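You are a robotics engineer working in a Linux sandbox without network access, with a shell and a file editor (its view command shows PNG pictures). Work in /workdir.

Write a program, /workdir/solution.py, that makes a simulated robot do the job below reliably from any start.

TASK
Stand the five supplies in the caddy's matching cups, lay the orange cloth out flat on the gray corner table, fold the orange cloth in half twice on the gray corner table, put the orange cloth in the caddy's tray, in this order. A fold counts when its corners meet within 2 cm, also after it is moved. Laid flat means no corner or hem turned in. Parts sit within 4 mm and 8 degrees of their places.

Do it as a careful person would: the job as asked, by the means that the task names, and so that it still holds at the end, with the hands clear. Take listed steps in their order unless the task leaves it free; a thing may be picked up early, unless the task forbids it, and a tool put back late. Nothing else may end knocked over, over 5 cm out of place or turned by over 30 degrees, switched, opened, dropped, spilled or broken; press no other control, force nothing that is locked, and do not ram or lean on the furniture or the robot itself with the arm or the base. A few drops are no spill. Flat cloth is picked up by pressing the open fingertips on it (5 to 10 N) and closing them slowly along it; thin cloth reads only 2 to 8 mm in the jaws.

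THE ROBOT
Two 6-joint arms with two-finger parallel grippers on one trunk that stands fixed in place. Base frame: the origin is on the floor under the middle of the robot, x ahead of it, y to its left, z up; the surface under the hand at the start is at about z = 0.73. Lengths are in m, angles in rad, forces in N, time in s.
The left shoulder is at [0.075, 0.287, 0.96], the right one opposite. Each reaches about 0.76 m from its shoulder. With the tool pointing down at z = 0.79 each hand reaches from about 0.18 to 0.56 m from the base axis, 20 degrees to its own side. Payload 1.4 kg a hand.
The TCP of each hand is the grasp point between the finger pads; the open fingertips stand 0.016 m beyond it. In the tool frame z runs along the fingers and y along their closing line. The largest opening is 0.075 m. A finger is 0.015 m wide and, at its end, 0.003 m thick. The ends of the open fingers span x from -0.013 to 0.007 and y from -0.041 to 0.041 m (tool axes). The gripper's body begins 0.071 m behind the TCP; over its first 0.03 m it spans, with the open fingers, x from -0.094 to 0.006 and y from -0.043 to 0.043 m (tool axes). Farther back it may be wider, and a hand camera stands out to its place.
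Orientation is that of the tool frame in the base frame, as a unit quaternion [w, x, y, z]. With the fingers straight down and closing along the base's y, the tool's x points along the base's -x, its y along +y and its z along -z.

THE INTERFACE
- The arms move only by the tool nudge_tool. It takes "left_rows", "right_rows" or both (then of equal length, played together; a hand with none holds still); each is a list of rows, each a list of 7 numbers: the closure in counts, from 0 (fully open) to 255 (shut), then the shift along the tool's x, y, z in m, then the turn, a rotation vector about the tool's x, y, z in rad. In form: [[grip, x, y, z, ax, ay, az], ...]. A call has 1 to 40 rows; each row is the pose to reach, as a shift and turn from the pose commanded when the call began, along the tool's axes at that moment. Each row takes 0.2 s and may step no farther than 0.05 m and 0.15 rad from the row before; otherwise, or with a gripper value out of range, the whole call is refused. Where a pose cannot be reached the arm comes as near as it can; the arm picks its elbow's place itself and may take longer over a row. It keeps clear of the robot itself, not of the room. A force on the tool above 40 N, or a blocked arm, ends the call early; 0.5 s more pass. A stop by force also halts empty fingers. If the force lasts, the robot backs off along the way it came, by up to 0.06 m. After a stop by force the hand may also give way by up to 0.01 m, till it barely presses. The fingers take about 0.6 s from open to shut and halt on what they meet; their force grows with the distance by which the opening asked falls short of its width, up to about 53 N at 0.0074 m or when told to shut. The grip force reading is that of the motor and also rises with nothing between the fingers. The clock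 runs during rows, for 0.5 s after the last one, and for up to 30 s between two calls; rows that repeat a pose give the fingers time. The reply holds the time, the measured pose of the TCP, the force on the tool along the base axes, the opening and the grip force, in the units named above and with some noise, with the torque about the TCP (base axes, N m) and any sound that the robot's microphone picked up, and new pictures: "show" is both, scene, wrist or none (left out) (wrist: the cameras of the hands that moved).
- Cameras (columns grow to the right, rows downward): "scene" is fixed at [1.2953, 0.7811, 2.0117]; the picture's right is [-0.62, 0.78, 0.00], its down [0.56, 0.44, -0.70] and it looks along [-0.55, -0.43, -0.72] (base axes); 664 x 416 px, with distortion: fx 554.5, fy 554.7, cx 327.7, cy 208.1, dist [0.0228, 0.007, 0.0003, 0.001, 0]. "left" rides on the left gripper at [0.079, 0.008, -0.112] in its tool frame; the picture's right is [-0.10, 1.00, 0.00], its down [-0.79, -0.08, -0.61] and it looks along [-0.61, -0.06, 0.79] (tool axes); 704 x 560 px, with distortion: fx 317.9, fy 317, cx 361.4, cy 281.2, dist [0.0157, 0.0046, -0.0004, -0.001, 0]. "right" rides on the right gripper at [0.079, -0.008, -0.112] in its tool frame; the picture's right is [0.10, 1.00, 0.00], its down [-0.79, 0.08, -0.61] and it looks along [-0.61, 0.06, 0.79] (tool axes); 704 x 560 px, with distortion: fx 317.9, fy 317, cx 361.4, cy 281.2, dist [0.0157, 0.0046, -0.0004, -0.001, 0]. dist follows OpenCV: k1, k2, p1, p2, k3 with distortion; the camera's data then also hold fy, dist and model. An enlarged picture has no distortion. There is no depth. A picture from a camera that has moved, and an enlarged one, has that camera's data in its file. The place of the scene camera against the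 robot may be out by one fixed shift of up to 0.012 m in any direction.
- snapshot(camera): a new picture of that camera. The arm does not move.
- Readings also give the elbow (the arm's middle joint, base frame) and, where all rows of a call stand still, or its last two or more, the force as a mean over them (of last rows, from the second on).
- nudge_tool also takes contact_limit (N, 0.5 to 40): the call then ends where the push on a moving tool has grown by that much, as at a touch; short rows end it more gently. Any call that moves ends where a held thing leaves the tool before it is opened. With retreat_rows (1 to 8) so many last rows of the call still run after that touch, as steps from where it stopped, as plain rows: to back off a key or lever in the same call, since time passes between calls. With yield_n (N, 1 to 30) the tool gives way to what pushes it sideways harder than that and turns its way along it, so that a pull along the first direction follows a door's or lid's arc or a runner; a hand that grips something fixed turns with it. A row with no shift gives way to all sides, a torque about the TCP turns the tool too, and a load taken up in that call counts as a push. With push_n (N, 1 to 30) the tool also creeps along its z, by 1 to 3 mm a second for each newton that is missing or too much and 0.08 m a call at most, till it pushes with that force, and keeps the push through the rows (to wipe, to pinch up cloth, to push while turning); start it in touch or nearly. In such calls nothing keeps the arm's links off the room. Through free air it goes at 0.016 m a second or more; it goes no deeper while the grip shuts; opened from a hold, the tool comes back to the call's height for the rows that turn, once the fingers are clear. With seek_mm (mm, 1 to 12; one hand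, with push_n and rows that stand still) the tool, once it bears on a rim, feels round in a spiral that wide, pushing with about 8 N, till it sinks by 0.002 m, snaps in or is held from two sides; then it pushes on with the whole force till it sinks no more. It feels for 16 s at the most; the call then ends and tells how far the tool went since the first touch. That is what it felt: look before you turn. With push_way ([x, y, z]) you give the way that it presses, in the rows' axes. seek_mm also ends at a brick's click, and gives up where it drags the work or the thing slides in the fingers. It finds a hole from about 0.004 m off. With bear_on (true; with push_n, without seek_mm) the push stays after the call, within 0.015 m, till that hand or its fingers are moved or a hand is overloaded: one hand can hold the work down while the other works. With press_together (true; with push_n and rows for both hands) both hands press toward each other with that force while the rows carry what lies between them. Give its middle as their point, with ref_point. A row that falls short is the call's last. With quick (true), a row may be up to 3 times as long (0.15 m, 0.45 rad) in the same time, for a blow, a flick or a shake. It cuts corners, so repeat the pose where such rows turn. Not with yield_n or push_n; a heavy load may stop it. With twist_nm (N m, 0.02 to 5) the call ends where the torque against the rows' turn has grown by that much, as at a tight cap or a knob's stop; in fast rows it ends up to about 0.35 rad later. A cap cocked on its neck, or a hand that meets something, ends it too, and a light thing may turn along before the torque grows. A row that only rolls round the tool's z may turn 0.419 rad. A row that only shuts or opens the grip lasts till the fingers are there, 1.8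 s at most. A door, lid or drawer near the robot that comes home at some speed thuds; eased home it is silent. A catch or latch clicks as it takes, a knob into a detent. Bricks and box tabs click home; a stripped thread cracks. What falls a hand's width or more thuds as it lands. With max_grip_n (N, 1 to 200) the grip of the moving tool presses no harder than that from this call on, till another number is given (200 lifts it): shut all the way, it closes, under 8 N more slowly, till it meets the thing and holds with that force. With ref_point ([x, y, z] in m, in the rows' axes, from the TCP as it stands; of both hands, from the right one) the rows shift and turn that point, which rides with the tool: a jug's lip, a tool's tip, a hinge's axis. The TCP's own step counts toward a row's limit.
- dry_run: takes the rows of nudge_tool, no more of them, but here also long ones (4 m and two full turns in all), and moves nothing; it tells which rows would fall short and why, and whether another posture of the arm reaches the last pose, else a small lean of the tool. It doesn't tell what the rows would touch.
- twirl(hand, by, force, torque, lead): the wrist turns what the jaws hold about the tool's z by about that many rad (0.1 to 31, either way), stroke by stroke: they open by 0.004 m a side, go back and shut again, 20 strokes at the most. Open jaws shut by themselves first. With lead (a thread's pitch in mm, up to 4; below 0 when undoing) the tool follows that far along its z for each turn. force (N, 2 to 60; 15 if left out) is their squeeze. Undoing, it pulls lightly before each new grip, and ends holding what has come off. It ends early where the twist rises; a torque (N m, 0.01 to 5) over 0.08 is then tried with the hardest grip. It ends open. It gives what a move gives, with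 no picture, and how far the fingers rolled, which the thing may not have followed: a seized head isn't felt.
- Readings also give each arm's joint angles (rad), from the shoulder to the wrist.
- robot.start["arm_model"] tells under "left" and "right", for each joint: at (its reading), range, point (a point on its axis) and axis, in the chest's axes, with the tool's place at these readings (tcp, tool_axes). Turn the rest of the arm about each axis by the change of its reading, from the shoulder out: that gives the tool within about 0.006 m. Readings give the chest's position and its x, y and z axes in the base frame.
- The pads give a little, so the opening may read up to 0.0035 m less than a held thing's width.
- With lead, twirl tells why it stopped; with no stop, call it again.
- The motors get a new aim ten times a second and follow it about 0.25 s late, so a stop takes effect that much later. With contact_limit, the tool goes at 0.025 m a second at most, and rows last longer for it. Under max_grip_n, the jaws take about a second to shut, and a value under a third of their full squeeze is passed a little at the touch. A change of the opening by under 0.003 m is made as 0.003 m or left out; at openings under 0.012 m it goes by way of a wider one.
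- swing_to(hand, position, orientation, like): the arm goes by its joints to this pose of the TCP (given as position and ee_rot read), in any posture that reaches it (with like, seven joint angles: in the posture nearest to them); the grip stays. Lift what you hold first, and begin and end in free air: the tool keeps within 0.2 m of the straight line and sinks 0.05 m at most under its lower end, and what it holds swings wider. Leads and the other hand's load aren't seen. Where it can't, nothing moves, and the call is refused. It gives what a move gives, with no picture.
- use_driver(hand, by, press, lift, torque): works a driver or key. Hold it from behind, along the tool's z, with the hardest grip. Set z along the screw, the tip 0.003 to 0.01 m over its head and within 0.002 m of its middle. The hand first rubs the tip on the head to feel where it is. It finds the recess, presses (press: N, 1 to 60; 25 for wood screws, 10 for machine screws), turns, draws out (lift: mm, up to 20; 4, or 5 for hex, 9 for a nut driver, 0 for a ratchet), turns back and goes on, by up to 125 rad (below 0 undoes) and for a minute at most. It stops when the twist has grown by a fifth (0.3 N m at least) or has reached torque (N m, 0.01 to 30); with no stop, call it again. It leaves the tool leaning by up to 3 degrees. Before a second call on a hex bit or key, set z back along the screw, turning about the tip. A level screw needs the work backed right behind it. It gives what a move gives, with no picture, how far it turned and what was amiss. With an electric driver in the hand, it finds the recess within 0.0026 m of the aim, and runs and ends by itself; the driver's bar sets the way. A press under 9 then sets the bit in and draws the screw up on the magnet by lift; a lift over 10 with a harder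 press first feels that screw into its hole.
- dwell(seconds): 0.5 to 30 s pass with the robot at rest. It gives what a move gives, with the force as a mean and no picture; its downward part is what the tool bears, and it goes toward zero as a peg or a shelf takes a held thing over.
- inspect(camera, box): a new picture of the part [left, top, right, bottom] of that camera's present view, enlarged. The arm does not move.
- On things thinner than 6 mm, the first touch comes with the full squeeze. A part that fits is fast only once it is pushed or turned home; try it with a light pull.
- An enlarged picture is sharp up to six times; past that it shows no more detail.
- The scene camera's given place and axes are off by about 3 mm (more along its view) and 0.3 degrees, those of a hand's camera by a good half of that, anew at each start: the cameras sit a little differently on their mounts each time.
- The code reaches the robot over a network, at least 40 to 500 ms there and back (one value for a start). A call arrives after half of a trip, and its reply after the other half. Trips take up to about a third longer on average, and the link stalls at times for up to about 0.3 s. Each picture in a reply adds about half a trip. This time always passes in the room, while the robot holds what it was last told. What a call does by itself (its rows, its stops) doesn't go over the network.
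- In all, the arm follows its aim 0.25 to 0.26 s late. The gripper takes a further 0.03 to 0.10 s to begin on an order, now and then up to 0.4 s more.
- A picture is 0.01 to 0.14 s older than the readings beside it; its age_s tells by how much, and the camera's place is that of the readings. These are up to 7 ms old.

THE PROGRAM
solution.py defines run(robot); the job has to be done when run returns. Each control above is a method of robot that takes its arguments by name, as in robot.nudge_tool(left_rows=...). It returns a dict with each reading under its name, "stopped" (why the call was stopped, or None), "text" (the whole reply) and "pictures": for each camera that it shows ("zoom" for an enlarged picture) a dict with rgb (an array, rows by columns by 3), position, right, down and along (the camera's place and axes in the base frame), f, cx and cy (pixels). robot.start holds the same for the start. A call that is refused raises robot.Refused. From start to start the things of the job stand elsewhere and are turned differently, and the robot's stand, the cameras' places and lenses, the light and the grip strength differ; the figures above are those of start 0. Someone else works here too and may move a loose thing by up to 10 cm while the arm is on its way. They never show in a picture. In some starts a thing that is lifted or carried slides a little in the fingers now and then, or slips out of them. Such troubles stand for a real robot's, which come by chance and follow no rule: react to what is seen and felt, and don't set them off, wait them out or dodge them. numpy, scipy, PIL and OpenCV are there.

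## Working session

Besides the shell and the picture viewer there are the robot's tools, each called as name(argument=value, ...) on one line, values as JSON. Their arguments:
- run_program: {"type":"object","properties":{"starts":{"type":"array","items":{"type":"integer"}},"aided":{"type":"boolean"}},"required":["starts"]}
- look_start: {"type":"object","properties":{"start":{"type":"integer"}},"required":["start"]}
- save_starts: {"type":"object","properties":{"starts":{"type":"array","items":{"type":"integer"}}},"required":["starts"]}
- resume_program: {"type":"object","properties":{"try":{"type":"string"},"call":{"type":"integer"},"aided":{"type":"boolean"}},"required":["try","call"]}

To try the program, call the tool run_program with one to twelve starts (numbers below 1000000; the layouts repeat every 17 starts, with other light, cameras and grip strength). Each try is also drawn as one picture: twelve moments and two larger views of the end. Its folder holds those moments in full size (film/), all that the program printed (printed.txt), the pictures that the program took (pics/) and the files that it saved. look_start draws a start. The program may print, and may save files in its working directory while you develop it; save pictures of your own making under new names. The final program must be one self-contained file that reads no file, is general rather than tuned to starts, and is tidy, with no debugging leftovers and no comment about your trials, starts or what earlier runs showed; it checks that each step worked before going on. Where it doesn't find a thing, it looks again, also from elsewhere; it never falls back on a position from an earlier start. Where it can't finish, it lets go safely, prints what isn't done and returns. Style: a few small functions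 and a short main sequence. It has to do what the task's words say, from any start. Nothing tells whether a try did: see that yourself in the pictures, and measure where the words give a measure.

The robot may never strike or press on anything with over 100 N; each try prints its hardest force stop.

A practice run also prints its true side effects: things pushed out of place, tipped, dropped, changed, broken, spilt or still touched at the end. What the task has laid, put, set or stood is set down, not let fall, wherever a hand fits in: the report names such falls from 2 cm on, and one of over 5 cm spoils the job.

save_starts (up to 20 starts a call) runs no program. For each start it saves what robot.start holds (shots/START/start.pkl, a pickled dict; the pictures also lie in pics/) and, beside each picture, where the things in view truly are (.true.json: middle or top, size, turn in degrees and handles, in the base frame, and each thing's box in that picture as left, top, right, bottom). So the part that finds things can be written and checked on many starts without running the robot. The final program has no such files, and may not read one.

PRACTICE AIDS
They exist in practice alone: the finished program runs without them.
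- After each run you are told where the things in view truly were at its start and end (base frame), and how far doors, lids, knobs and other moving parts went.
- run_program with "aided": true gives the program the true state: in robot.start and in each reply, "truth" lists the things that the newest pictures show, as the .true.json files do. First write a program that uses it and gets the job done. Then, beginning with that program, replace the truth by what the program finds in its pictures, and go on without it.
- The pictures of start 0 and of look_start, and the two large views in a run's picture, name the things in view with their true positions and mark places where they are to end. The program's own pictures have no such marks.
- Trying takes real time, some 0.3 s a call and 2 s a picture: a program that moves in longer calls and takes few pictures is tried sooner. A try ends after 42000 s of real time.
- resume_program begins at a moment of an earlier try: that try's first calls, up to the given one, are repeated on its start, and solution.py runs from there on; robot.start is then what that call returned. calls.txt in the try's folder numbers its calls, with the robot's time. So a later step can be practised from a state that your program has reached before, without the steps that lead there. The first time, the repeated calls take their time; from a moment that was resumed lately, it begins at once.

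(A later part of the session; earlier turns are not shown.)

```bash
cd /workdir; cat src/b_find.py; cat dev/lint.py
```

```text
# ---------------------------------------------------------------- finding the supplies

BEVEL = .001


class Supply:
    """A round body with a cap. Its place is six numbers: its middle, then its axis toward the cap."""

    def __init__(self, name, colour, length, radius, seam, cap_radius, grip):
        self.name, self.colour, self.radius, self.half = name, colour, radius, length / 2
        self.seam, self.grip = seam - self.half, grip - self.half
        self.sections = ([(-self.half, self.half, radius)] if cap_radius == radius else
                         [(-self.half, self.seam, radius), (self.seam, self.half, cap_radius)])
        self.place, self.done = None, False

    def resting(self, point, heading=None, z=TABLE + .003):
        """Its place when it stands at the point, or lies there with its cap toward `heading`."""
        return np.r_[level(point, z + self.half), UP] if heading is None else np.r_[level(point, z + self.radius), way(heading)]

    def in_cup(self, caddy):
        return self.resting(caddy[0] + caddy[1] @ [CUPS[self.colour][0], CUP_ROW, 0], z=TABLE + FLOOR)

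    def surface(self, place):
        """Points that cover its sides."""
        out = np.array([way(angle) for angle in np.arange(16) * np.pi / 8])
        points = [h * UP + radius * out for low, high, radius in self.sections for h in np.linspace(low, high, 2 + int((high - low) / .006))]
        return place[:3] + np.concatenate(points) @ body_axes(place).T

    def outline(self, places, eye):
        """For each place, the silhouette of each section as a loop of points."""
        middle, axis = places[:, None, :3], unit(places[:, None, 3:])
        along = ((eye - middle) * axis).sum(2, keepdims=True)
        near = eye - middle - along * axis
        arc, side, loops = np.linspace(-.9, .9, 9)[:, None], np.linspace(.07, .93, 7)[:, None], []
        for low, high, radius in self.sections:
            edge = np.arccos(np.minimum(radius / norm(near), 1))[..., None]
            end = lambda faces_eye: np.where(faces_eye, np.pi - (np.pi - edge) * arc, edge * arc)
            angle = np.concatenate([end(along < low), edge + 0 * side, end(along > high)[:, ::-1], 0 * side - edge], 1)
            low, high = (at + sign * BEVEL * np.minimum(1, abs(along - at) / norm(near)[..., None]) for at, sign in ((low, 1), (high, -1)))
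            height = low + (high - low) * np.r_[0 * arc, side, 0 * arc + 1, side[::-1]]
            loops.append(middle + height * axis + radius * (np.cos(angle) * unit(near) + np.sin(angle) * np.cross(axis, unit(near))))
        return np.stack(loops, 1)

    def match(self, view, places, blur):
        """How well the view's colours and edges bear out each place: up to 1, and 0 where nothing can be seen."""
        layers = view.layers(self.colour, blur)
        loops = view.project(self.outline(places, view.eye))
        along = np.roll(loops, -1, 2) - np.roll(loops, 1, 2)
        out = unit(along)[..., ::-1] * [-1, 1] * blur
        core = (loops + loops.mean(2, keepdims=True)) / 2
        inner, outer, core, free = (cv2.remap(image, np.float32(at).reshape(len(places), -1, 2), None, cv2.INTER_LINEAR) for image, at in
                                    ((layers, loops - out), (layers, loops + out), (layers, core), (view.free, loops)))
        step = norm(inner[..., :3] - outer[..., :3])
        value = .45 * step / (step + 25) + .5 * (inner[..., 3] - outer[..., 3]) + .3 * core[..., 3] - .25
        weight = norm(along).reshape(len(places), -1)
        return 2 * (value * weight * free).sum(1) / weight.sum(1)

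    def fit(self, views, place, cov, blurs):
        """The place near the given one that fits the views best, and its match in each."""
        prior = np.linalg.inv(cov)

        def score(places, step):
            off = places - place
            return sum(self.match(view, places, blurs[step]) for view in views) - .004 * (off @ prior * off).sum(1)

        found = cross_entropy(score, place, cov, [.0002] * 3 + [.003] * 3, len(blurs), 400)
        root, loops = np.linalg.cholesky(prior).T, lambda view, x: view.project(self.outline(x[None], view.eye))[0]
        for reach in 4, 3, 2:
            edges = [trace(view, at.reshape(-1, 2), unit(np.roll(at, -1, 1) - np.roll(at, 1, 1)).reshape(-1, 2), reach)
                     for view in views for at in [loops(view, found)]]

            def misses(x):
                off = [((loops(view, x).reshape(-1, 2) - at) * normals).sum(1)[ok] for view, (at, normals, ok) in zip(views, edges)]
                return np.r_[np.concatenate([np.sign(d) * np.sqrt(np.log1p((4 * d / reach) ** 2)) for d in off]), root @ (x - place)]

            found = least_squares(misses, found, x_scale=np.sqrt(np.diag(cov)), max_nfev=8).x
        found[3:] = unit(found[3:])
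        return found, np.array([self.match(view, found[None], 1.5)[0] for view in views])

    def seam_depth(self, view, place):
        """How dark a line shows where the cap's seam would be."""
        near = unit(np.cross(place[3:], np.cross(view.eye - place[:3], place[3:])))
        ring = self.radius * turn(np.linspace(-.7, .7, 9)[:, None] * place[3:]) @ near
        pixels = view.project(place[:3] + ring + (self.seam + np.arange(-.006, .006, .0005))[:, None, None] * place[3:])
        bright = (sample(np.float32(view.rgb.max(2)), pixels) * sample(view.free, pixels)).mean(1)
        return (np.minimum(bright[:-10], bright[10:]) - bright[5:-5]).max()

    def find(self, views, caddy):
        """Searches the views for it, standing or lying, and notes its place if it is there."""
        cell = .005
        grid = plane(TABLE + .018, cell)
        votes, count = 0, .7
        for view in views:
            pixels = view.project(grid)
            votes, count = votes + sample(view.colour(self.colour), pixels), count + sample(view.free, pixels)
        votes = np.float32(votes / count * (norm((grid - self.in_cup(caddy)[:3])[..., :2]) > self.radius + .015))
        peaks = cv2.GaussianBlur(votes, (0, 0), .7 * self.radius / cell) - cv2.GaussianBlur(votes, (0, 0), 3 * self.radius / cell)
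        results = []
        for _ in range(6 if self.colour == 'white' else 2):
            peak = grid.reshape(-1, 3)[peaks.argmax()]
            peaks[norm(grid - peak) < .04] = 0
            around = peak + plane(0, .006, (-.024, -.024), (.025, .025)).reshape(-1, 3)
            for headings in [None], np.arange(0, np.pi, .26):
                places = np.array([self.resting(point, heading) for point in around for heading in headings])
                scores = sum(self.match(view, places, 3) for view in views)
                results.append((scores.max(), places[scores.argmax()]))
        cov = np.diag([.005, .005, .004, .1, .1, .1]) ** 2
        fits = [self.fit(views, place, cov, (3, 3, 2, 2, 1.5, 1.5)) for _, place in sorted(results, key=lambda r: -r[0])[:2]]
        place, scores = max(fits, key=lambda fit: fit[1].sum())
        if (scores > .5).sum() >= 2:
            self.place = self.checked(views, place)[0]

    def checked(self, views, place):
        """Its place near the given one, with the cap's end told anew if it lies, and its match."""
        lean = .012 if place[5] > .995 else .05
        cov = np.diag([.006, .006, .003, lean, lean, lean]) ** 2
        axes = [UP] if place[5] > .995 else [place[3:]] if place[5] > .6 else [place[3:], -place[3:]]
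        fits = [self.fit(views, np.r_[place[:3], axis], cov, (4, 3, 3, 2, 2, 1.5)) for axis in axes]
        return max(fits, key=lambda fit: fit[1].sum() if len(self.sections) > 1 else sum(self.seam_depth(v, fit[0]) for v in views))


def body_axes(place):
    return frame_of(place[3:], way(heading_of(place[3:]) + np.pi / 2))


def new_supplies():
    return [Supply('oil bottle', 'blue', .070, .0105, .0515, .0065, .044),
            Supply('grease jar', 'yellow', .045, .021, .030, .021, .040),
            Supply('needle tube', 'red', .075, .008, .056, .008, .062),
            Supply('alcohol bottle', 'white', .095, .018, .077, .0113, .067),
            Supply('glue stick', 'purple', .085, .0125, .0665, .0125, .072)]


def soft_heap(views, caddy):
    """Points that fill what every view shows as teal cloth."""
    grid = np.concatenate([plane(z, .012).reshape(-1, 3) for z in np.arange(TABLE + .01, TABLE + .13, .015)])
    teal = sum(sample(cv2.morphologyEx(v.colour('teal'), cv2.MORPH_CLOSE, np.ones((15, 15))), v.project(grid)) for v in views)
    seen = sum(sample(v.free, v.project(grid)) for v in views)
    return grid[(seen > 1) & (teal > .8 * seen) & (norm((grid - caddy[0])[:, :2]) > .19)]


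def survey(rig, first=None):
    """Looks at one part of the table after another till every supply that is not in its cup has been seen."""
    arm, views = rig.right, []
    arm.opening = 0
    spots = [first] * (first is not None) + [(.44, -.5), (.29, -.53), rig.caddy[0], (.56, -.28), (.42, .08), (.3, -.7)]
    for spot in spots:
        point = level(spot, TABLE + .03)
        for swing in -.9, .9:
            heading = heading_of(point - arm.shoulder)
            if visit(rig, arm, (look_at(point, heading + swing * less, tilt, distance)
                                for less in (1, .6) for distance in (.4, .34) for tilt in (.2, .05, .35, .5, -.15))):
                views.append(rig.look(arm))
        for supply in rig.supplies:
            if not supply.done and len(views) > 1:
                supply.find(views[-6:], rig.caddy)
        if all(s.done or s.place is not None for s in rig.supplies):
            break
    if not len(rig.soft):
        rig.soft = soft_heap(views, rig.caddy)
import sys,symtable,builtins
src=open(sys.argv[1]).read(); top=symtable.symtable(src,'x','exec'); G={s.get_name() for s in top.get_symbols() if s.is_assigned() or s.is_imported() or s.is_namespace()}
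def walk(t):
    for s in t.get_symbols():
        if s.is_global() and s.is_referenced() and s.get_name() not in G and not hasattr(builtins,s.get_name()): print('undefined',s.get_name(),'in',t.get_name())
    for c in t.get_children(): walk(c)
walk(top)
```

```bash
cd /workdir; ls; ls src dev | head -150; wc -l src/*; cat src/a_base.py
```

```text
dev
pics
runs
shots
solution.py
src
start0
dev:
b.sh
base17.py
base18.py
base19.py
base20.py
base21.py
base22.py
base23.py
base24.py
bld.sh
cal.pkl
core.py
dbg.py
exp1.py
exp10.py
exp11.py
exp12.py
exp13.py
exp14.py
exp15.py
exp16.py
exp17.py
exp18.py
exp19.py
exp2.py
exp20.py
exp21.py
exp22.py
exp23.py
exp24.py
exp25.py
exp3.py
exp4.py
exp5.py
exp6.py
exp7.py
exp8.py
exp9.py
fit3.pkl
free3.pkl
g1.py
hv.py
lib0.py
lint.py
load.py
m1.py
m10.py
m11.py
m12.py
m2.py
m3.py
m4.py
m5.py
m6.py
m7.py
m8.py
m9.py
mk.sh
mock.py
ortho.py
prog.py
s1.png
s2.png
sheet.py
sim.py
state.py
sup.py
t1.py
t2.py
u1.py
u2.py
u3.py
u4.py
u5.py
u6.py
u7.py
u8.py
u9.py
v1.py
v2.py
v3.py
v4.py
v5.py
w1.py
w2.py
w3.py
w4.py
w5.py
x1.py
x10.py
x11.py
x12.py
x13.py
x14.py
x15.py
x16.py
x17.py
x18.py
x19.py
x2.py
x3.py
x4.py
x5.py
x6.py
x7.py
x8.py
x9.py
y1.py
y2.py
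y3.py
y4.py
y5.py
y6.py
z1.py
z2.py
z3.py
z4.py
z5.py
z6.py
z7.py

src:
a_base.py
b_find.py
c_plan.py
d_supplies.py
e_see.py
f_cloth.py
  570 src/a_base.py
  162 src/b_find.py
  109 src/c_plan.py
  241 src/d_supplies.py
   59 src/e_see.py
  129 src/f_cloth.py
 1270 total
"""Stands five supplies in a caddy's cups, lays a cloth flat, folds it twice and puts it in the caddy's tray.

Everything is found with the hand cameras. The caddy doubles as the calibration target of both arms.
A pose is a pair (position, axes as the columns of a matrix) in the base frame.
"""
import contextlib
import copy
import itertools

import cv2
import numpy as np
from scipy.linalg import block_diag
from scipy.ndimage import gaussian_filter1d, map_coordinates
from scipy.optimize import least_squares
from scipy.spatial import ConvexHull
from scipy.spatial.transform import Rotation

TABLE = .73
TRANSIT = TABLE + .2
UP = np.array([0., 0., 1.])
FULL_OPENING = .075
FINGERTIP = .016
CAMERA = np.array([.079, 0, -.112])
HUES = dict(red=(2, 14, .3), yellow=(52, 12, .4), green=(125, 38, .15),  # hue, spread, least saturation
            teal=(186, 17, .2), blue=(218, 16, .3), purple=(266, 24, .25))


class Failed(Exception):
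    """A step did not work."""


# ---------------------------------------------------------------- geometry

def turn(vector):
    return Rotation.from_rotvec(vector).as_matrix()


def turn_of(matrix):
    return Rotation.from_matrix(matrix).as_rotvec()


def norm(v):
    return np.linalg.norm(v, axis=-1)


def unit(v):
    return v / (norm(v)[..., None] + 1e-12)


def way(heading):
    return np.array([np.cos(heading), np.sin(heading), 0.])


def heading_of(v):
    return np.arctan2(v[1], v[0])


def level(point, z):
    return np.array([point[0], point[1], z])


def hand_axes(heading, tilt=0.):
    """Tool axes with the fingers down, leaning toward `heading` by `tilt`, and the camera behind them."""
    return turn(heading * UP) @ np.diag([-1., 1., -1.]) @ turn([0, -tilt, 0])


def frame_of(axis, side):
    """Axes with z along `axis` and y as near to `side` as can be."""
    x = unit(np.cross(side, axis))
    return np.transpose([x, np.cross(unit(axis), x), unit(axis)])


def raised(pose, by):
    return pose[0] + by * UP, pose[1]


def twisted(pose, twist):
    return pose[0] + twist[:3], turn(twist[3:]) @ pose[1]


def between(a, b, share):
    return a[0] + share * (b[0] - a[0]), a[1] @ turn(share * turn_of(a[1].T @ b[1]))


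def apart(a, b):
    """How far two poses differ, a turn of 1 rad counting as 6 cm."""
    return norm(a[0] - b[0]) + .06 * norm(turn_of(a[1].T @ b[1]))


def lever(point, pivot):
    """Maps a small shift and turn about `pivot` to the twist that it gives at `point`."""
    return np.block([[np.eye(3), np.cross(point - pivot, np.eye(3))], [np.zeros((3, 3)), np.eye(3)]])


def cross_entropy(score, mean, cov, floor, rounds, count=600):
    """Maximises score(samples, round) by refitting a Gaussian to its best samples."""
    rng = np.random.default_rng(0)
    for step in range(rounds):
        samples = rng.multivariate_normal(mean, cov, count)
        best = samples[np.argsort(-score(samples, step))[:count // 25]]
        mean, cov = best.mean(0), 1.5 * np.cov(best.T) + np.diag(np.square(floor))
    return mean


# ---------------------------------------------------------------- the robot

def box(x, y, z):
    return np.array(list(itertools.product(x, y, z)))


def hand_parts(opening):
    """The corners of the hand's convex parts in the tool frame: fingertips, finger roots, plate, motors and camera."""
    knuckle = box((-.035, .007), (0, .008), [-.012])
    tip = np.r_[box((-.013, .005), (0, .003), [FINGERTIP]), knuckle]
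    root = np.r_[knuckle, box((-.098, .007), (0, .025), (-.05, -.06))]
    return [(part + [0, opening / 2, 0]) * [1, side, 1] for part in (tip, root) for side in (1, -1)] + [
        box((-.098, .007), (-.045, .045), (-.061, -.1)), box((-.11, .02), (-.065, .065), (-.13, -.22)),
        np.r_[CAMERA + box((-.012, .012), (-.02, .02), (-.012, .012)), box([0], (-.02, .02), (-.085, -.125))]]


class Arm:
    """One arm: its kinematics, its latest readings and how far these are from the truth."""
    JOINTS = [0, 1, 3, 4, 5, 6]
    MASSES = np.array([1.4, 1., .45, .4, .7])
    SAG = np.array([0, .4, .4, 8, 13, 0]) * 1e-3
    STIFFNESS = np.array([80, 80, 80, 20, 10, 10])
    BACKLASH = np.array([1.7, .4, 0, .3, .5, .8]) * 1e-3

    def __init__(self, side, start, errors):
        model, chest = start['arm_model'][side], np.array(start['chest position'])
        self.side, self.errors = side, errors
        self.zero, self.limits, points, axes = (np.array(model[k])[self.JOINTS] for k in ('at', 'range', 'point', 'axis'))
        self.points, self.axes = points + chest, unit(axes)
        self.tool = model['tcp'] + chest, Rotation.from_matrix(np.transpose(model['tool_axes'])).as_matrix()
        self.limits[2, 0] = .38  # keeps the elbow from straightening
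        self.shoulder, self.opening = self.points[0], FULL_OPENING
        self.q, self.last_way = self.zero, np.zeros(6)
        self.read(start)

    def read(self, reply):
        q = np.array(reply[self.side + '_joint angles'])[self.JOINTS]
        self.last_way = np.where(abs(q - self.q) > .002, np.sign(q - self.q), self.last_way)
        self.q, self.width, self.push = q, reply[self.side + '_width'], reply[self.side + '_wrist_force'][2]
        w, *xyz = reply[self.side + '_ee_rot']
        self.reading = np.array(reply[self.side + '_position']), Rotation.from_quat([*xyz, w]).as_matrix()

    def chain(self, q):
        """The tool's pose, and a point on and the direction of each joint's axis."""
        axes, shift, points, lines = np.eye(3), np.zeros(3), [], []
        for line, point, angle in zip(self.axes, self.points, q - self.zero):
            points.append(axes @ point + shift)
            lines.append(axes @ line)
            axes = axes @ cv2.Rodrigues(line * angle)[0]
            shift = points[-1] - axes @ point
        return (axes @ self.tool[0] + shift, axes @ self.tool[1]), np.array(points), np.array(lines)

    def solve(self, pose, q=None, margin=.07):
        """Joint angles that reach the pose (near q, if that is given), or None."""
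        if q is None:
            swing = heading_of(pose[0] - self.shoulder) - heading_of(self.tool[0] - self.shoulder)
            q = np.r_[self.zero[0] + swing * self.axes[0, 2], .6, 1.4, 1., self.zero[4], 0]
        for _ in range(25):
            (p, axes), points, lines = self.chain(q)
            miss = np.r_[pose[0] - p, cv2.Rodrigues(pose[1] @ axes.T)[0].ravel()]
            if abs(miss).max() < 5e-4:
                return q
            jacobian = np.c_[np.cross(lines, p - points), lines]
            step = np.linalg.solve(jacobian @ jacobian.T + 2e-4 * np.eye(6), jacobian @ miss)
            q = np.clip(q + step * min(1, .6 / abs(step).max()), self.limits[:, 0] + margin, self.limits[:, 1] - margin)
        return None

    def reaches(self, pose, margin=.1):
        """Whether the tool can truly be brought to the pose, with the joints so far from their ends."""
        q = self.solve(pose, margin=0)
        return q is not None and self.solve(twisted(pose, -self.error_at(q)), q, margin) is not None

    def leaned(self, pose):
        """The pose with the fingers swung outward just enough to be in reach."""
        axis = np.cross(way(heading_of(pose[0] - self.shoulder)), UP)
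        options = ((pose[0], turn(angle * axis) @ pose[1]) for angle in np.arange(0, 1, .1))
        return next((option for option in options if self.reaches(option, .12)), pose)

    def route(self, pose, height):
        """Poses that lead straight up to `height`, across as the joints would go, and straight down to the pose."""
        ends = [[self.leaned((level(p, max(p[2], z)), axes)) for z in (min(p[2] + .04, height), height)] for p, axes in (self.pose, pose)]
        a, b = (self.solve(end[1], margin=0) for end in ends)
        across = [] if a is None or b is None else [self.chain(a + share * (b - a))[0] for share in (.25, .5, .75)]
        stops = ends[0] + [self.leaned((level(p, max(p[2], height)), axes)) for p, axes in across] + ends[1][::-1] + [pose]
        return [b for a, b in zip([self.pose] + stops, stops) if apart(a, b) > .001] or [pose]

    def reading_after(self, turns):
        """What the reading will be once the joints have turned by so much."""
        (p, axes), (q, turned) = self.chain(self.q)[0], self.chain(self.q + turns)[0]
        return self.reading[0] + q - p, turned @ axes.T @ self.reading[1]

    def straining(self, force):
        """The reading to aim for so that the soft joints push on what the fingertips touch with this force."""
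        (p, axes), points, lines = self.chain(self.q)
        return self.reading_after(np.cross(lines, p + FINGERTIP * axes[:, 2] - points) @ force / self.STIFFNESS)

    def steering(self, point, shift):
        """The reading that shifts a point riding with the hand: by the wrist alone if only x and y are given,
        and never by the elbow, which moves in jerks."""
        _, points, lines = self.chain(self.q)
        used = [0, 0, 0, 1, 1, 0] if len(shift) == 2 else [1, 1, 0, 1, 0, 0]
        return self.reading_after(shift @ np.linalg.pinv(np.cross(lines, point - points)[:, :len(shift)] * np.c_[used]))

    def shapes(self):
        p, axes = self.pose
        return [p + part @ axes.T for part in hand_parts(self.width)]

    def error_model(self, q):
        """The twist from read to true pose is known + gain @ errors (joint offsets, then the arm's seat)."""
        (p, axes), points, lines = self.chain(q)
        jacobian = np.c_[np.cross(lines, p - points), lines].T
        centres = np.array([points[1:3].mean(0), points[2:4].mean(0), points[4], points[5], p + axes @ [-.03, 0, -.09]])
        load = [(np.cross(centres[max(j - 1, 0):] - points[j], -9.81 * UP) @ lines[j]) @ self.MASSES[max(j - 1, 0):]
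                for j in range(6)]
        return jacobian @ (self.SAG * load - self.BACKLASH * self.last_way), np.c_[jacobian, lever(p, self.shoulder)]

    def error_at(self, q):
        known, gain = self.error_model(q)
        return known + gain @ self.errors

    @property
    def pose(self):
        return twisted(self.reading, self.error_at(self.q))

    def readings_for(self, poses):
        """What the readings will be when the tool truly is at these poses."""
        q, result = self.q, []
        for pose in poses:
            solved = self.solve(twisted(pose, -self.error_at(q)), q, 0)
            q = q if solved is None else solved
            result.append(twisted(pose, -self.error_at(q)))
        return result

    def rows(self, readings, opening=None):
        """The rows that lead through these readings while the fingers go evenly to the opening."""
        (p, axes), rows, spin = self.reading, [], np.zeros(3)
        openings = np.linspace(self.opening, self.opening if opening is None else opening, len(readings) + 1)[1:]
        for (position, turned), self.opening in zip(readings, openings):
            short = turn_of(axes.T @ turned)
            spin = min(short, short - 2 * np.pi * unit(short), key=lambda v: norm(v - spin))
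            rows.append(np.r_[255 * np.clip(1 - self.opening / FULL_OPENING, 0, 1), (position - p) @ axes, spin].tolist())
        return rows


class Rig:
    """Both arms and one Kalman filter for the caddy's place (x, y, yaw) and the arms' errors."""
    ARM_SPREAD = [.012, .012, .012, .04, .04, .045, .015, .01, .006, .012, .018, .012]

    def __init__(self, robot):
        self.robot, self.supplies, self.soft = robot, new_supplies(), np.zeros((0, 3))
        self.state = np.zeros(27)
        self.cov = np.diag(np.r_[.02, .02, .1, self.ARM_SPREAD, self.ARM_SPREAD]) ** 2
        self.slots = dict(left=slice(3, 15), right=slice(15, 27))
        self.left, self.right = self.arms = [Arm(side, robot.start, self.state[slot]) for side, slot in self.slots.items()]
        for arm in self.arms:  # the tool's position, unlike its axes, is read to some millimetres
            self.update(self.gain(arm, arm.error_model(arm.q)[1])[:3], np.zeros(3), np.eye(3) * .006 ** 2)

    def gain(self, arm, part):
        whole = np.zeros((6, 27))
        whole[:, self.slots[arm.side]] = part
        return whole

    def update(self, gain, surprise, noise):
        blend = self.cov @ gain.T @ np.linalg.inv(gain @ self.cov @ gain.T + noise)
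        self.state += blend @ surprise
        self.cov -= blend @ gain @ self.cov
        return gain @ blend @ surprise

    @property
    def caddy(self):
        return level(self.state, TABLE), turn(self.state[2] * UP)

    def play(self, tracks, opening=None, **options):
        """One call that takes each arm through its list of readings."""
        reply = self.robot.nudge_tool(**{arm.side + '_rows': arm.rows(track, opening) for arm, track in tracks.items()}, **options)
        for arm in self.arms:
            arm.read(reply)
        return reply

    def move(self, paths, step=.035, **options):
        """Takes each arm through its list of poses, all in step. Returns why that was cut short, or None."""
        marks = {arm: [arm.reading] + arm.readings_for(poses) for arm, poses in paths.items()}
        tracks = {arm: [] for arm in paths}
        for legs in zip(*(zip(m, m[1:]) for m in marks.values())):
            count = 1 + int(max(max(norm(b[0] - a[0]) / step, norm(turn_of(a[1].T @ b[1])) / .12) for a, b in legs))
            for arm, (a, b) in zip(paths, legs):
                tracks[arm] += [between(a, b, (k + 1) / count) for k in range(count)]
        for first in range(0, len(tracks[arm]), 26):
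            part = {arm: track[first:first + 26] for arm, track in tracks.items()}
            stopped = self.play(part, **options)['stopped']
            if stopped or any(norm(arm.reading[0] - track[-1][0]) > .03 for arm, track in part.items()):
                return stopped or 'fell short'

    def allows(self, paths):
        """Whether the robot would follow the paths without coming too near to itself."""
        rows = {arm.side + '_rows': arm.rows(arm.readings_for(poses)) for arm, poses in paths.items()}
        try:
            return 'fall short' not in self.robot.dry_run(**rows)['text']
        except self.robot.Refused:
            return False

    def settle(self, targets, within=.002, tries=4):
        """Repeats small moves till the soft arms have truly arrived."""
        for _ in range(tries):
            off = {arm: [pose] for arm, pose in targets.items() if apart(arm.pose, pose) > within}
            if off:
                self.move(off, step=.02)

    def press(self, arms, force):
        """Bears down with so many newtons more; with None, takes off whatever push the arms now have."""
        aims = {arm: arm.straining(UP * (max(arm.push, 0) if force is None else -force)) for arm in arms}
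        return self.play({arm: [between(arm.reading, aims[arm], k / 4) for k in (1, 2, 3, 4)] for arm in arms})

    def set_fingers(self, arms, opening, rows=1, **options):
        return self.play({arm: [arm.reading] * rows for arm in arms}, opening, **options)

    def look(self, arm):
        return View(arm, self.play({arm: [arm.reading]}, show='wrist')['pictures'][arm.side])


class View:
    """A hand camera's picture, undistorted, with the hand's pose and a mask of what the hand leaves free."""

    def __init__(self, arm, picture):
        self.arm, self.reading, self.error = arm, arm.reading, arm.error_model(arm.q)
        self.correction = np.zeros(6)
        p, axes = arm.reading
        self.mount = (picture['position'] - p) @ axes, axes.T @ np.transpose([picture[k] for k in ('right', 'down', 'along')])
        self.lens = np.array([[picture['f'], 0, picture['cx'] - .5],
                              [0, picture.get('fy', picture['f']), picture['cy'] - .5], [0, 0, 1]])
        self.rgb, self.whole = (cv2.undistort(image, self.lens, np.array(picture.get('dist', [0.] * 5)))
                               for image in (picture['rgb'], np.ones(picture['rgb'].shape[:2], np.uint8)))
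        self.hand = [self.pixels(part) for part in hand_parts(arm.width)[:5]]
        self.free, self.maps = self.without([]).free, {}

    def without(self, shapes, hand=True):
        """The same view with these convex sets of points masked out, and its own hand too unless told otherwise."""
        view, free = copy.copy(self), self.whole.copy()
        ahead = self.pose[1] @ self.mount[1][:, 2]
        for pixels in hand * self.hand + [self.project(points) for points in shapes if ((points - self.eye) @ ahead).min() > .02]:
            cv2.fillConvexPoly(free, cv2.convexHull(pixels.round().astype(np.int32)), 0)
        view.free, view.maps = cv2.erode(free, np.ones((5, 5), np.uint8), borderValue=0), {}
        return view

    @property
    def pose(self):
        return twisted(self.reading, self.error[0] + self.error[1] @ self.arm.errors + self.correction)

    @property
    def eye(self):
        p, axes = self.pose
        return p + axes @ self.mount[0]

    def pixels(self, local):
        seen = (local - self.mount[0]) @ self.mount[1] @ self.lens.T
        return seen[..., :2] / np.maximum(seen[..., 2:], .01)

    def project(self, points):
        p, axes = self.pose
        return self.pixels((points - p) @ axes)

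    def ground(self, pixels, z=TABLE):
        """Where the pixels' rays meet the level plane at height z."""
        rays = np.c_[pixels, np.ones(len(pixels))] @ (self.pose[1] @ self.mount[1] @ np.linalg.inv(self.lens)).T
        return self.eye + rays * (z - self.eye[2]) / np.minimum(rays[:, 2:], -.05)

    def colour(self, name):
        """How surely each pixel has the named colour, from 0 to 1."""
        if name not in self.maps:
            smooth = cv2.GaussianBlur(self.rgb, (0, 0), .7).astype(np.float32) / 255
            h, s, v = cv2.split(cv2.cvtColor(smooth, cv2.COLOR_RGB2HSV))
            if name == 'white':
                pale = v * (1 - 1.5 * s)
                share = np.clip(2.5 * pale / np.median(pale[(s < .25) & (v > .25)]) - 2.6, 0, 1)
            elif name == 'orange':  # its saturation, with the table taken as neutral gray
                h, s, v = cv2.split(cv2.cvtColor(smooth / np.median(smooth[(s < .25) & (v > .25)], 0), cv2.COLOR_RGB2HSV))
                share = s * (abs(h - 27) < 13) * (v > .65)
            else:
                hue, spread, saturation = HUES[name]
                share = np.exp(-(((h - hue + 180) % 360 - 180) / spread) ** 4)
                share *= np.clip((s - saturation) / .2, 0, 1) * np.clip(v / .08 - .5, 0, 1)
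            self.maps[name] = share
        return self.maps[name] * self.free

    def layers(self, name, blur):
        """Red, green, blue and the share of the named colour or of a white label on it, blurred."""
        if (name, blur) not in self.maps:
            share = self.colour(name)
            share = np.maximum(share, .8 * self.colour('white') * cv2.dilate(share, np.ones((41, 41), np.uint8)))
            self.maps[name, blur] = cv2.GaussianBlur(np.float32(np.dstack([self.rgb, share])), (0, 0), .8 * blur)
        return self.maps[name, blur]


def sample(image, pixels):
    return map_coordinates(image, np.moveaxis(pixels[..., ::-1], -1, 0), order=1)


def plane(z, cell, low=(.1, -.9), high=(.9, .75)):
    """A grid of points on a level plane; its rows run along x."""
    x, y = np.meshgrid(np.arange(low[0], high[0], cell), np.arange(low[1], high[1], cell), indexing='ij')
    return np.stack([x, y, np.full_like(x, z)], -1)


def look_at(point, heading, tilt, distance, lead=.28):
    """The pose from which the point is seen `lead` rad ahead of the fingers' direction."""
    axes = hand_axes(heading, tilt)
    return point - axes @ (CAMERA + distance * np.array([-np.sin(lead), 0, np.cos(lead)])), axes


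# ---------------------------------------------------------------- the caddy

CUPS = dict(blue=(.0915, .0125), red=(.057, .010), yellow=(.012, .023), purple=(-.0375, .0145), white=(-.084, .020))
CUP_ROW, RIM, FLOOR = .102, .024, .004
PLATE, TRAY_END = (.107, .135), .065
CONTRAST = dict(green=(-.5, 1, -.5), blue=(0, -.7, 1), red=(1, -1, 0), yellow=(1, 0, -.3),
                purple=(.5, -.7, .7), white=(.5, 0, .5))


def caddy_outline(eye):
    """Points, tangents and colours of the caddy's silhouette and cup rims seen from `eye`, all in its own frame."""
    (x, y), found = PLATE, []
    corners = np.array([(-x, -y, 0), (x, -y, 0), (x, TRAY_END, 0), (x, y, 0), (-x, y, 0), (-x, TRAY_END, 0), (-x, -y, 0)])
    for a, b, height in zip(corners, corners[1:], (RIM, RIM, FLOOR, FLOOR, FLOOR, RIM)):
        along = unit(b - a)
        facing = (eye - a) @ np.cross(along, UP) > 0
        for point in a + np.arange(.015, norm(b - a) - .01, .008)[:, None] * along:
            if not (facing and point[1] == -y and abs(point[0]) < .07):  # the label breaks this edge
                found.append((point + UP * (.0015 if facing else height - .0005), along, 'green'))
    for name, (x, radius) in CUPS.items():
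        for out in map(way, np.arange(20) * np.pi / 10):
            found.append(([x, CUP_ROW, RIM - .0005] + out * (radius + .0011), np.cross(UP, out), name))
    return map(np.array, zip(*found))


def search_caddy(view):
    """The caddy's rough x, y and yaw by matching its plan against the view, and how well that matches."""
    cell = .005
    grid = plane(TABLE + .015, cell)
    pixels = view.project(grid)
    layers = [2 * view.colour('green') - view.free, sum(view.colour(name) for name in CUPS if name != 'white')]
    seen = np.float32([sample(layer, pixels) for layer in layers])
    patch, results = plane(0, cell, (-.2, -.2), (.2025, .2025)), []
    for yaw in np.arange(-np.pi, np.pi, .07):
        x, y, _ = np.moveaxis(patch @ turn(yaw * UP), -1, 0)
        outside = np.maximum(abs(x) - PLATE[0], abs(y) - PLATE[1])
        cups = np.any([np.hypot(x - at, y - CUP_ROW) < radius + .008 for at, radius in CUPS.values()], 0)
        plan = np.float32([(outside < 0) * ~cups * 1. - (outside > 0) * (outside < .025), 3. * cups])
        match = sum(cv2.filter2D(a, -1, b, borderType=cv2.BORDER_CONSTANT) for a, b in zip(seen, plan))
        results.append((match.max() / (outside < 0).sum(), *grid.reshape(-1, 3)[match.argmax(), :2], yaw))
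    return max(results)


def fit_caddy(view, caddy, cov):
    """The twist of the hand that lays the caddy's outline on the picture, and its covariance; or None."""
    origin, axes = caddy
    p, hand = view.pose
    points, tangents, names = caddy_outline((view.eye - origin) @ axes)
    points, tangents, edge = points @ axes.T + origin, tangents @ axes.T, names == 'green'

    def seen(places, twists):
        return view.pixels((places - p - twists[..., None, :3]) @ turn(twists[..., 3:]) @ hand)

    across = .006 * np.cross(tangents[edge], UP)

    def overlap(twists, step):
        blur = lambda image: cv2.GaussianBlur(image, (0, 0), max(6 - step, 1.5))
        green = blur(view.colour('green') - .5 * view.free)
        total = (sample(green, seen(points[edge] - across, twists)) - sample(green, seen(points[edge] + across, twists))).sum(1)
        for name in CUPS:
            total += sample(blur(view.colour(name)), seen(points[names == name], twists)).sum(1) * (.6 if name == 'white' else 2)
        return total - .5 * (twists @ np.linalg.inv(cov) * twists).sum(1)

    twist = cross_entropy(overlap, np.zeros(6), cov, [.0007] * 3 + [.002] * 3, 8)
    weights, prior = np.array([CONTRAST[name] for name in names]), np.linalg.cholesky(np.linalg.inv(4 * cov)).T
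    for reach in 6, 4, 3, 2.5:
        at = seen(points, twist)
        along = unit(seen(points + 1e-4 * tangents, twist) - at)
        targets, normals, ok = trace(view, at, along, reach, weights, ~edge)

        def misses(x):
            return ((seen(points, x) - targets) * normals).sum(1)[ok]

        fit = least_squares(lambda x: np.r_[misses(x), .5 * prior @ x], twist, loss='cauchy', f_scale=max(.4, reach / 8), x_scale=.01)
        twist = fit.x
    good = abs(misses(twist)) < 1.2
    visible = sample(view.free, at) > .9
    if good.sum() < max(30, .45 * visible.sum()) or (~edge[ok] & good).sum() < .17 * (visible & ~edge).sum() - 4:
        return None
    return twist, .6 ** 2 * np.linalg.inv(fit.jac.T @ fit.jac)


def trace(view, at, along, reach, weights=None, ridge=None):
    """Looks across each point of an outline for any edge nearby, or for a falling edge or a ridge of weighted colours."""
    normals = along[:, ::-1] * [-1, 1]
    offsets = np.arange(-reach - 4, reach + 4.01, .125)
    line = at[:, None] + normals[:, None] * offsets[:, None]
    image = view.rgb.astype(np.float32)
    values = sum(cv2.remap(image, np.float32(line + k * along[:, None]), None, cv2.INTER_CUBIC) for k in (-1, 0, 1)) / 3
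    slope, bend = 8 * gaussian_filter1d(values, 7, 1, 1), 64 * gaussian_filter1d(values, 10, 1, 2)
    strength = norm(slope) if weights is None else -(np.where(ridge[:, None, None], bend, slope) * weights[:, None]).sum(2)
    strength = strength[:, 32:-32]
    best = strength.argmax(1)
    ok = (strength.max(1) > 3) & (best > 0) & (best < strength.shape[1] - 1) & (sample(view.free, line).min(1) > 0)
    return at + normals * offsets[32 + best, None], normals, ok


def sight_caddy(rig, views, in_front=()):
    """Refines the filter and the views' own poses by the caddy in them, searching the first anew if that has moved."""
    noise = np.diag([.001] * 3 + [.0025] * 3) ** 2
    place, cov = rig.state[:3], rig.cov.copy()
    in_front = [*in_front, *(s.surface(s.in_cup(rig.caddy)) for s in rig.supplies if s.done)]
    for anew in (False, True) if place.any() else (True,):
        if anew:
            match, *place = search_caddy(views[0])
            if match < .3:
                return False
            cov[:3], cov[:, :3] = 0, 0
            cov[:3, :3] = np.diag([.012, .012, .07]) ** 2
        origin, sightings = level(place, TABLE), []
        for view in views:
            gain = rig.gain(view.arm, view.error[1])
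            gain[:, :3] = -lever(view.pose[0], origin)[:, [0, 1, 5]]
            expected = gain @ cov @ gain.T + noise
            clear = view.without(in_front + [shape for other in rig.arms if other is not view.arm for shape in other.shapes()])
            fit = fit_caddy(clear, (origin, turn(place[2] * UP)), expected + 4 * noise)
            if fit and (anew or fit[0] @ np.linalg.solve(expected + fit[1], fit[0]) < 40):
                sightings.append((view, gain, fit[0], noise + fit[1]))
        if sightings:
            seen, gains, twists, noises = zip(*sightings)
            rig.state[:3], rig.cov = place, cov
            explained = rig.update(np.concatenate(gains), np.concatenate(twists), block_diag(*noises))
            for view, correction in zip(seen, twists - explained.reshape(-1, 6)):
                view.correction = correction
            return True
    return False


def visit(rig, arm, poses):
    """Takes the arm to the first of the poses that it can reach; tells whether there was one."""
    for pose in poses:
        path = arm.reaches(pose, .07) and {arm: arm.route(pose, TRANSIT)}
        if path and rig.allows(path):
            rig.move(path, step=.045)
            return True
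    return False


def park(rig, *arms):
    """Raises the hands and takes them to their own sides."""
    homes = {arm: (np.array([.28, 1.4 * arm.shoulder[1], 1.02]), hand_axes(0)) for arm in arms}
    rig.move({arm: [arm.leaned((level(arm.pose[0], max(arm.pose[0][2], .96)), arm.pose[1])), homes[arm]] for arm in arms}, step=.045)


def calibrate(rig, arm):
    """Views the caddy from several sides, till its place and this arm's errors are known."""
    sightings = 0
    for swing, tilt, shift in (0, .2, 0), (.9, .15, .15), (-.9, .15, -.15), (0, .6, .3), (.5, .45, -.3), (-.5, .45, 0), (0, 0, 0):
        point = rig.caddy[0] if rig.state[:3].any() else np.array([.42, -.18 + shift, TABLE])
        heading = heading_of(point - arm.shoulder)
        if visit(rig, arm, (look_at(point, heading + swing * less, tilt + more, .37)
                            for less in (1, .6) for more in (0, .2, -.2, -.4, .4))):
            sightings += sight_caddy(rig, [rig.look(arm)])
        if sightings == 4:
            return
    if sightings < 2:
        raise Failed('the caddy was not found')
```

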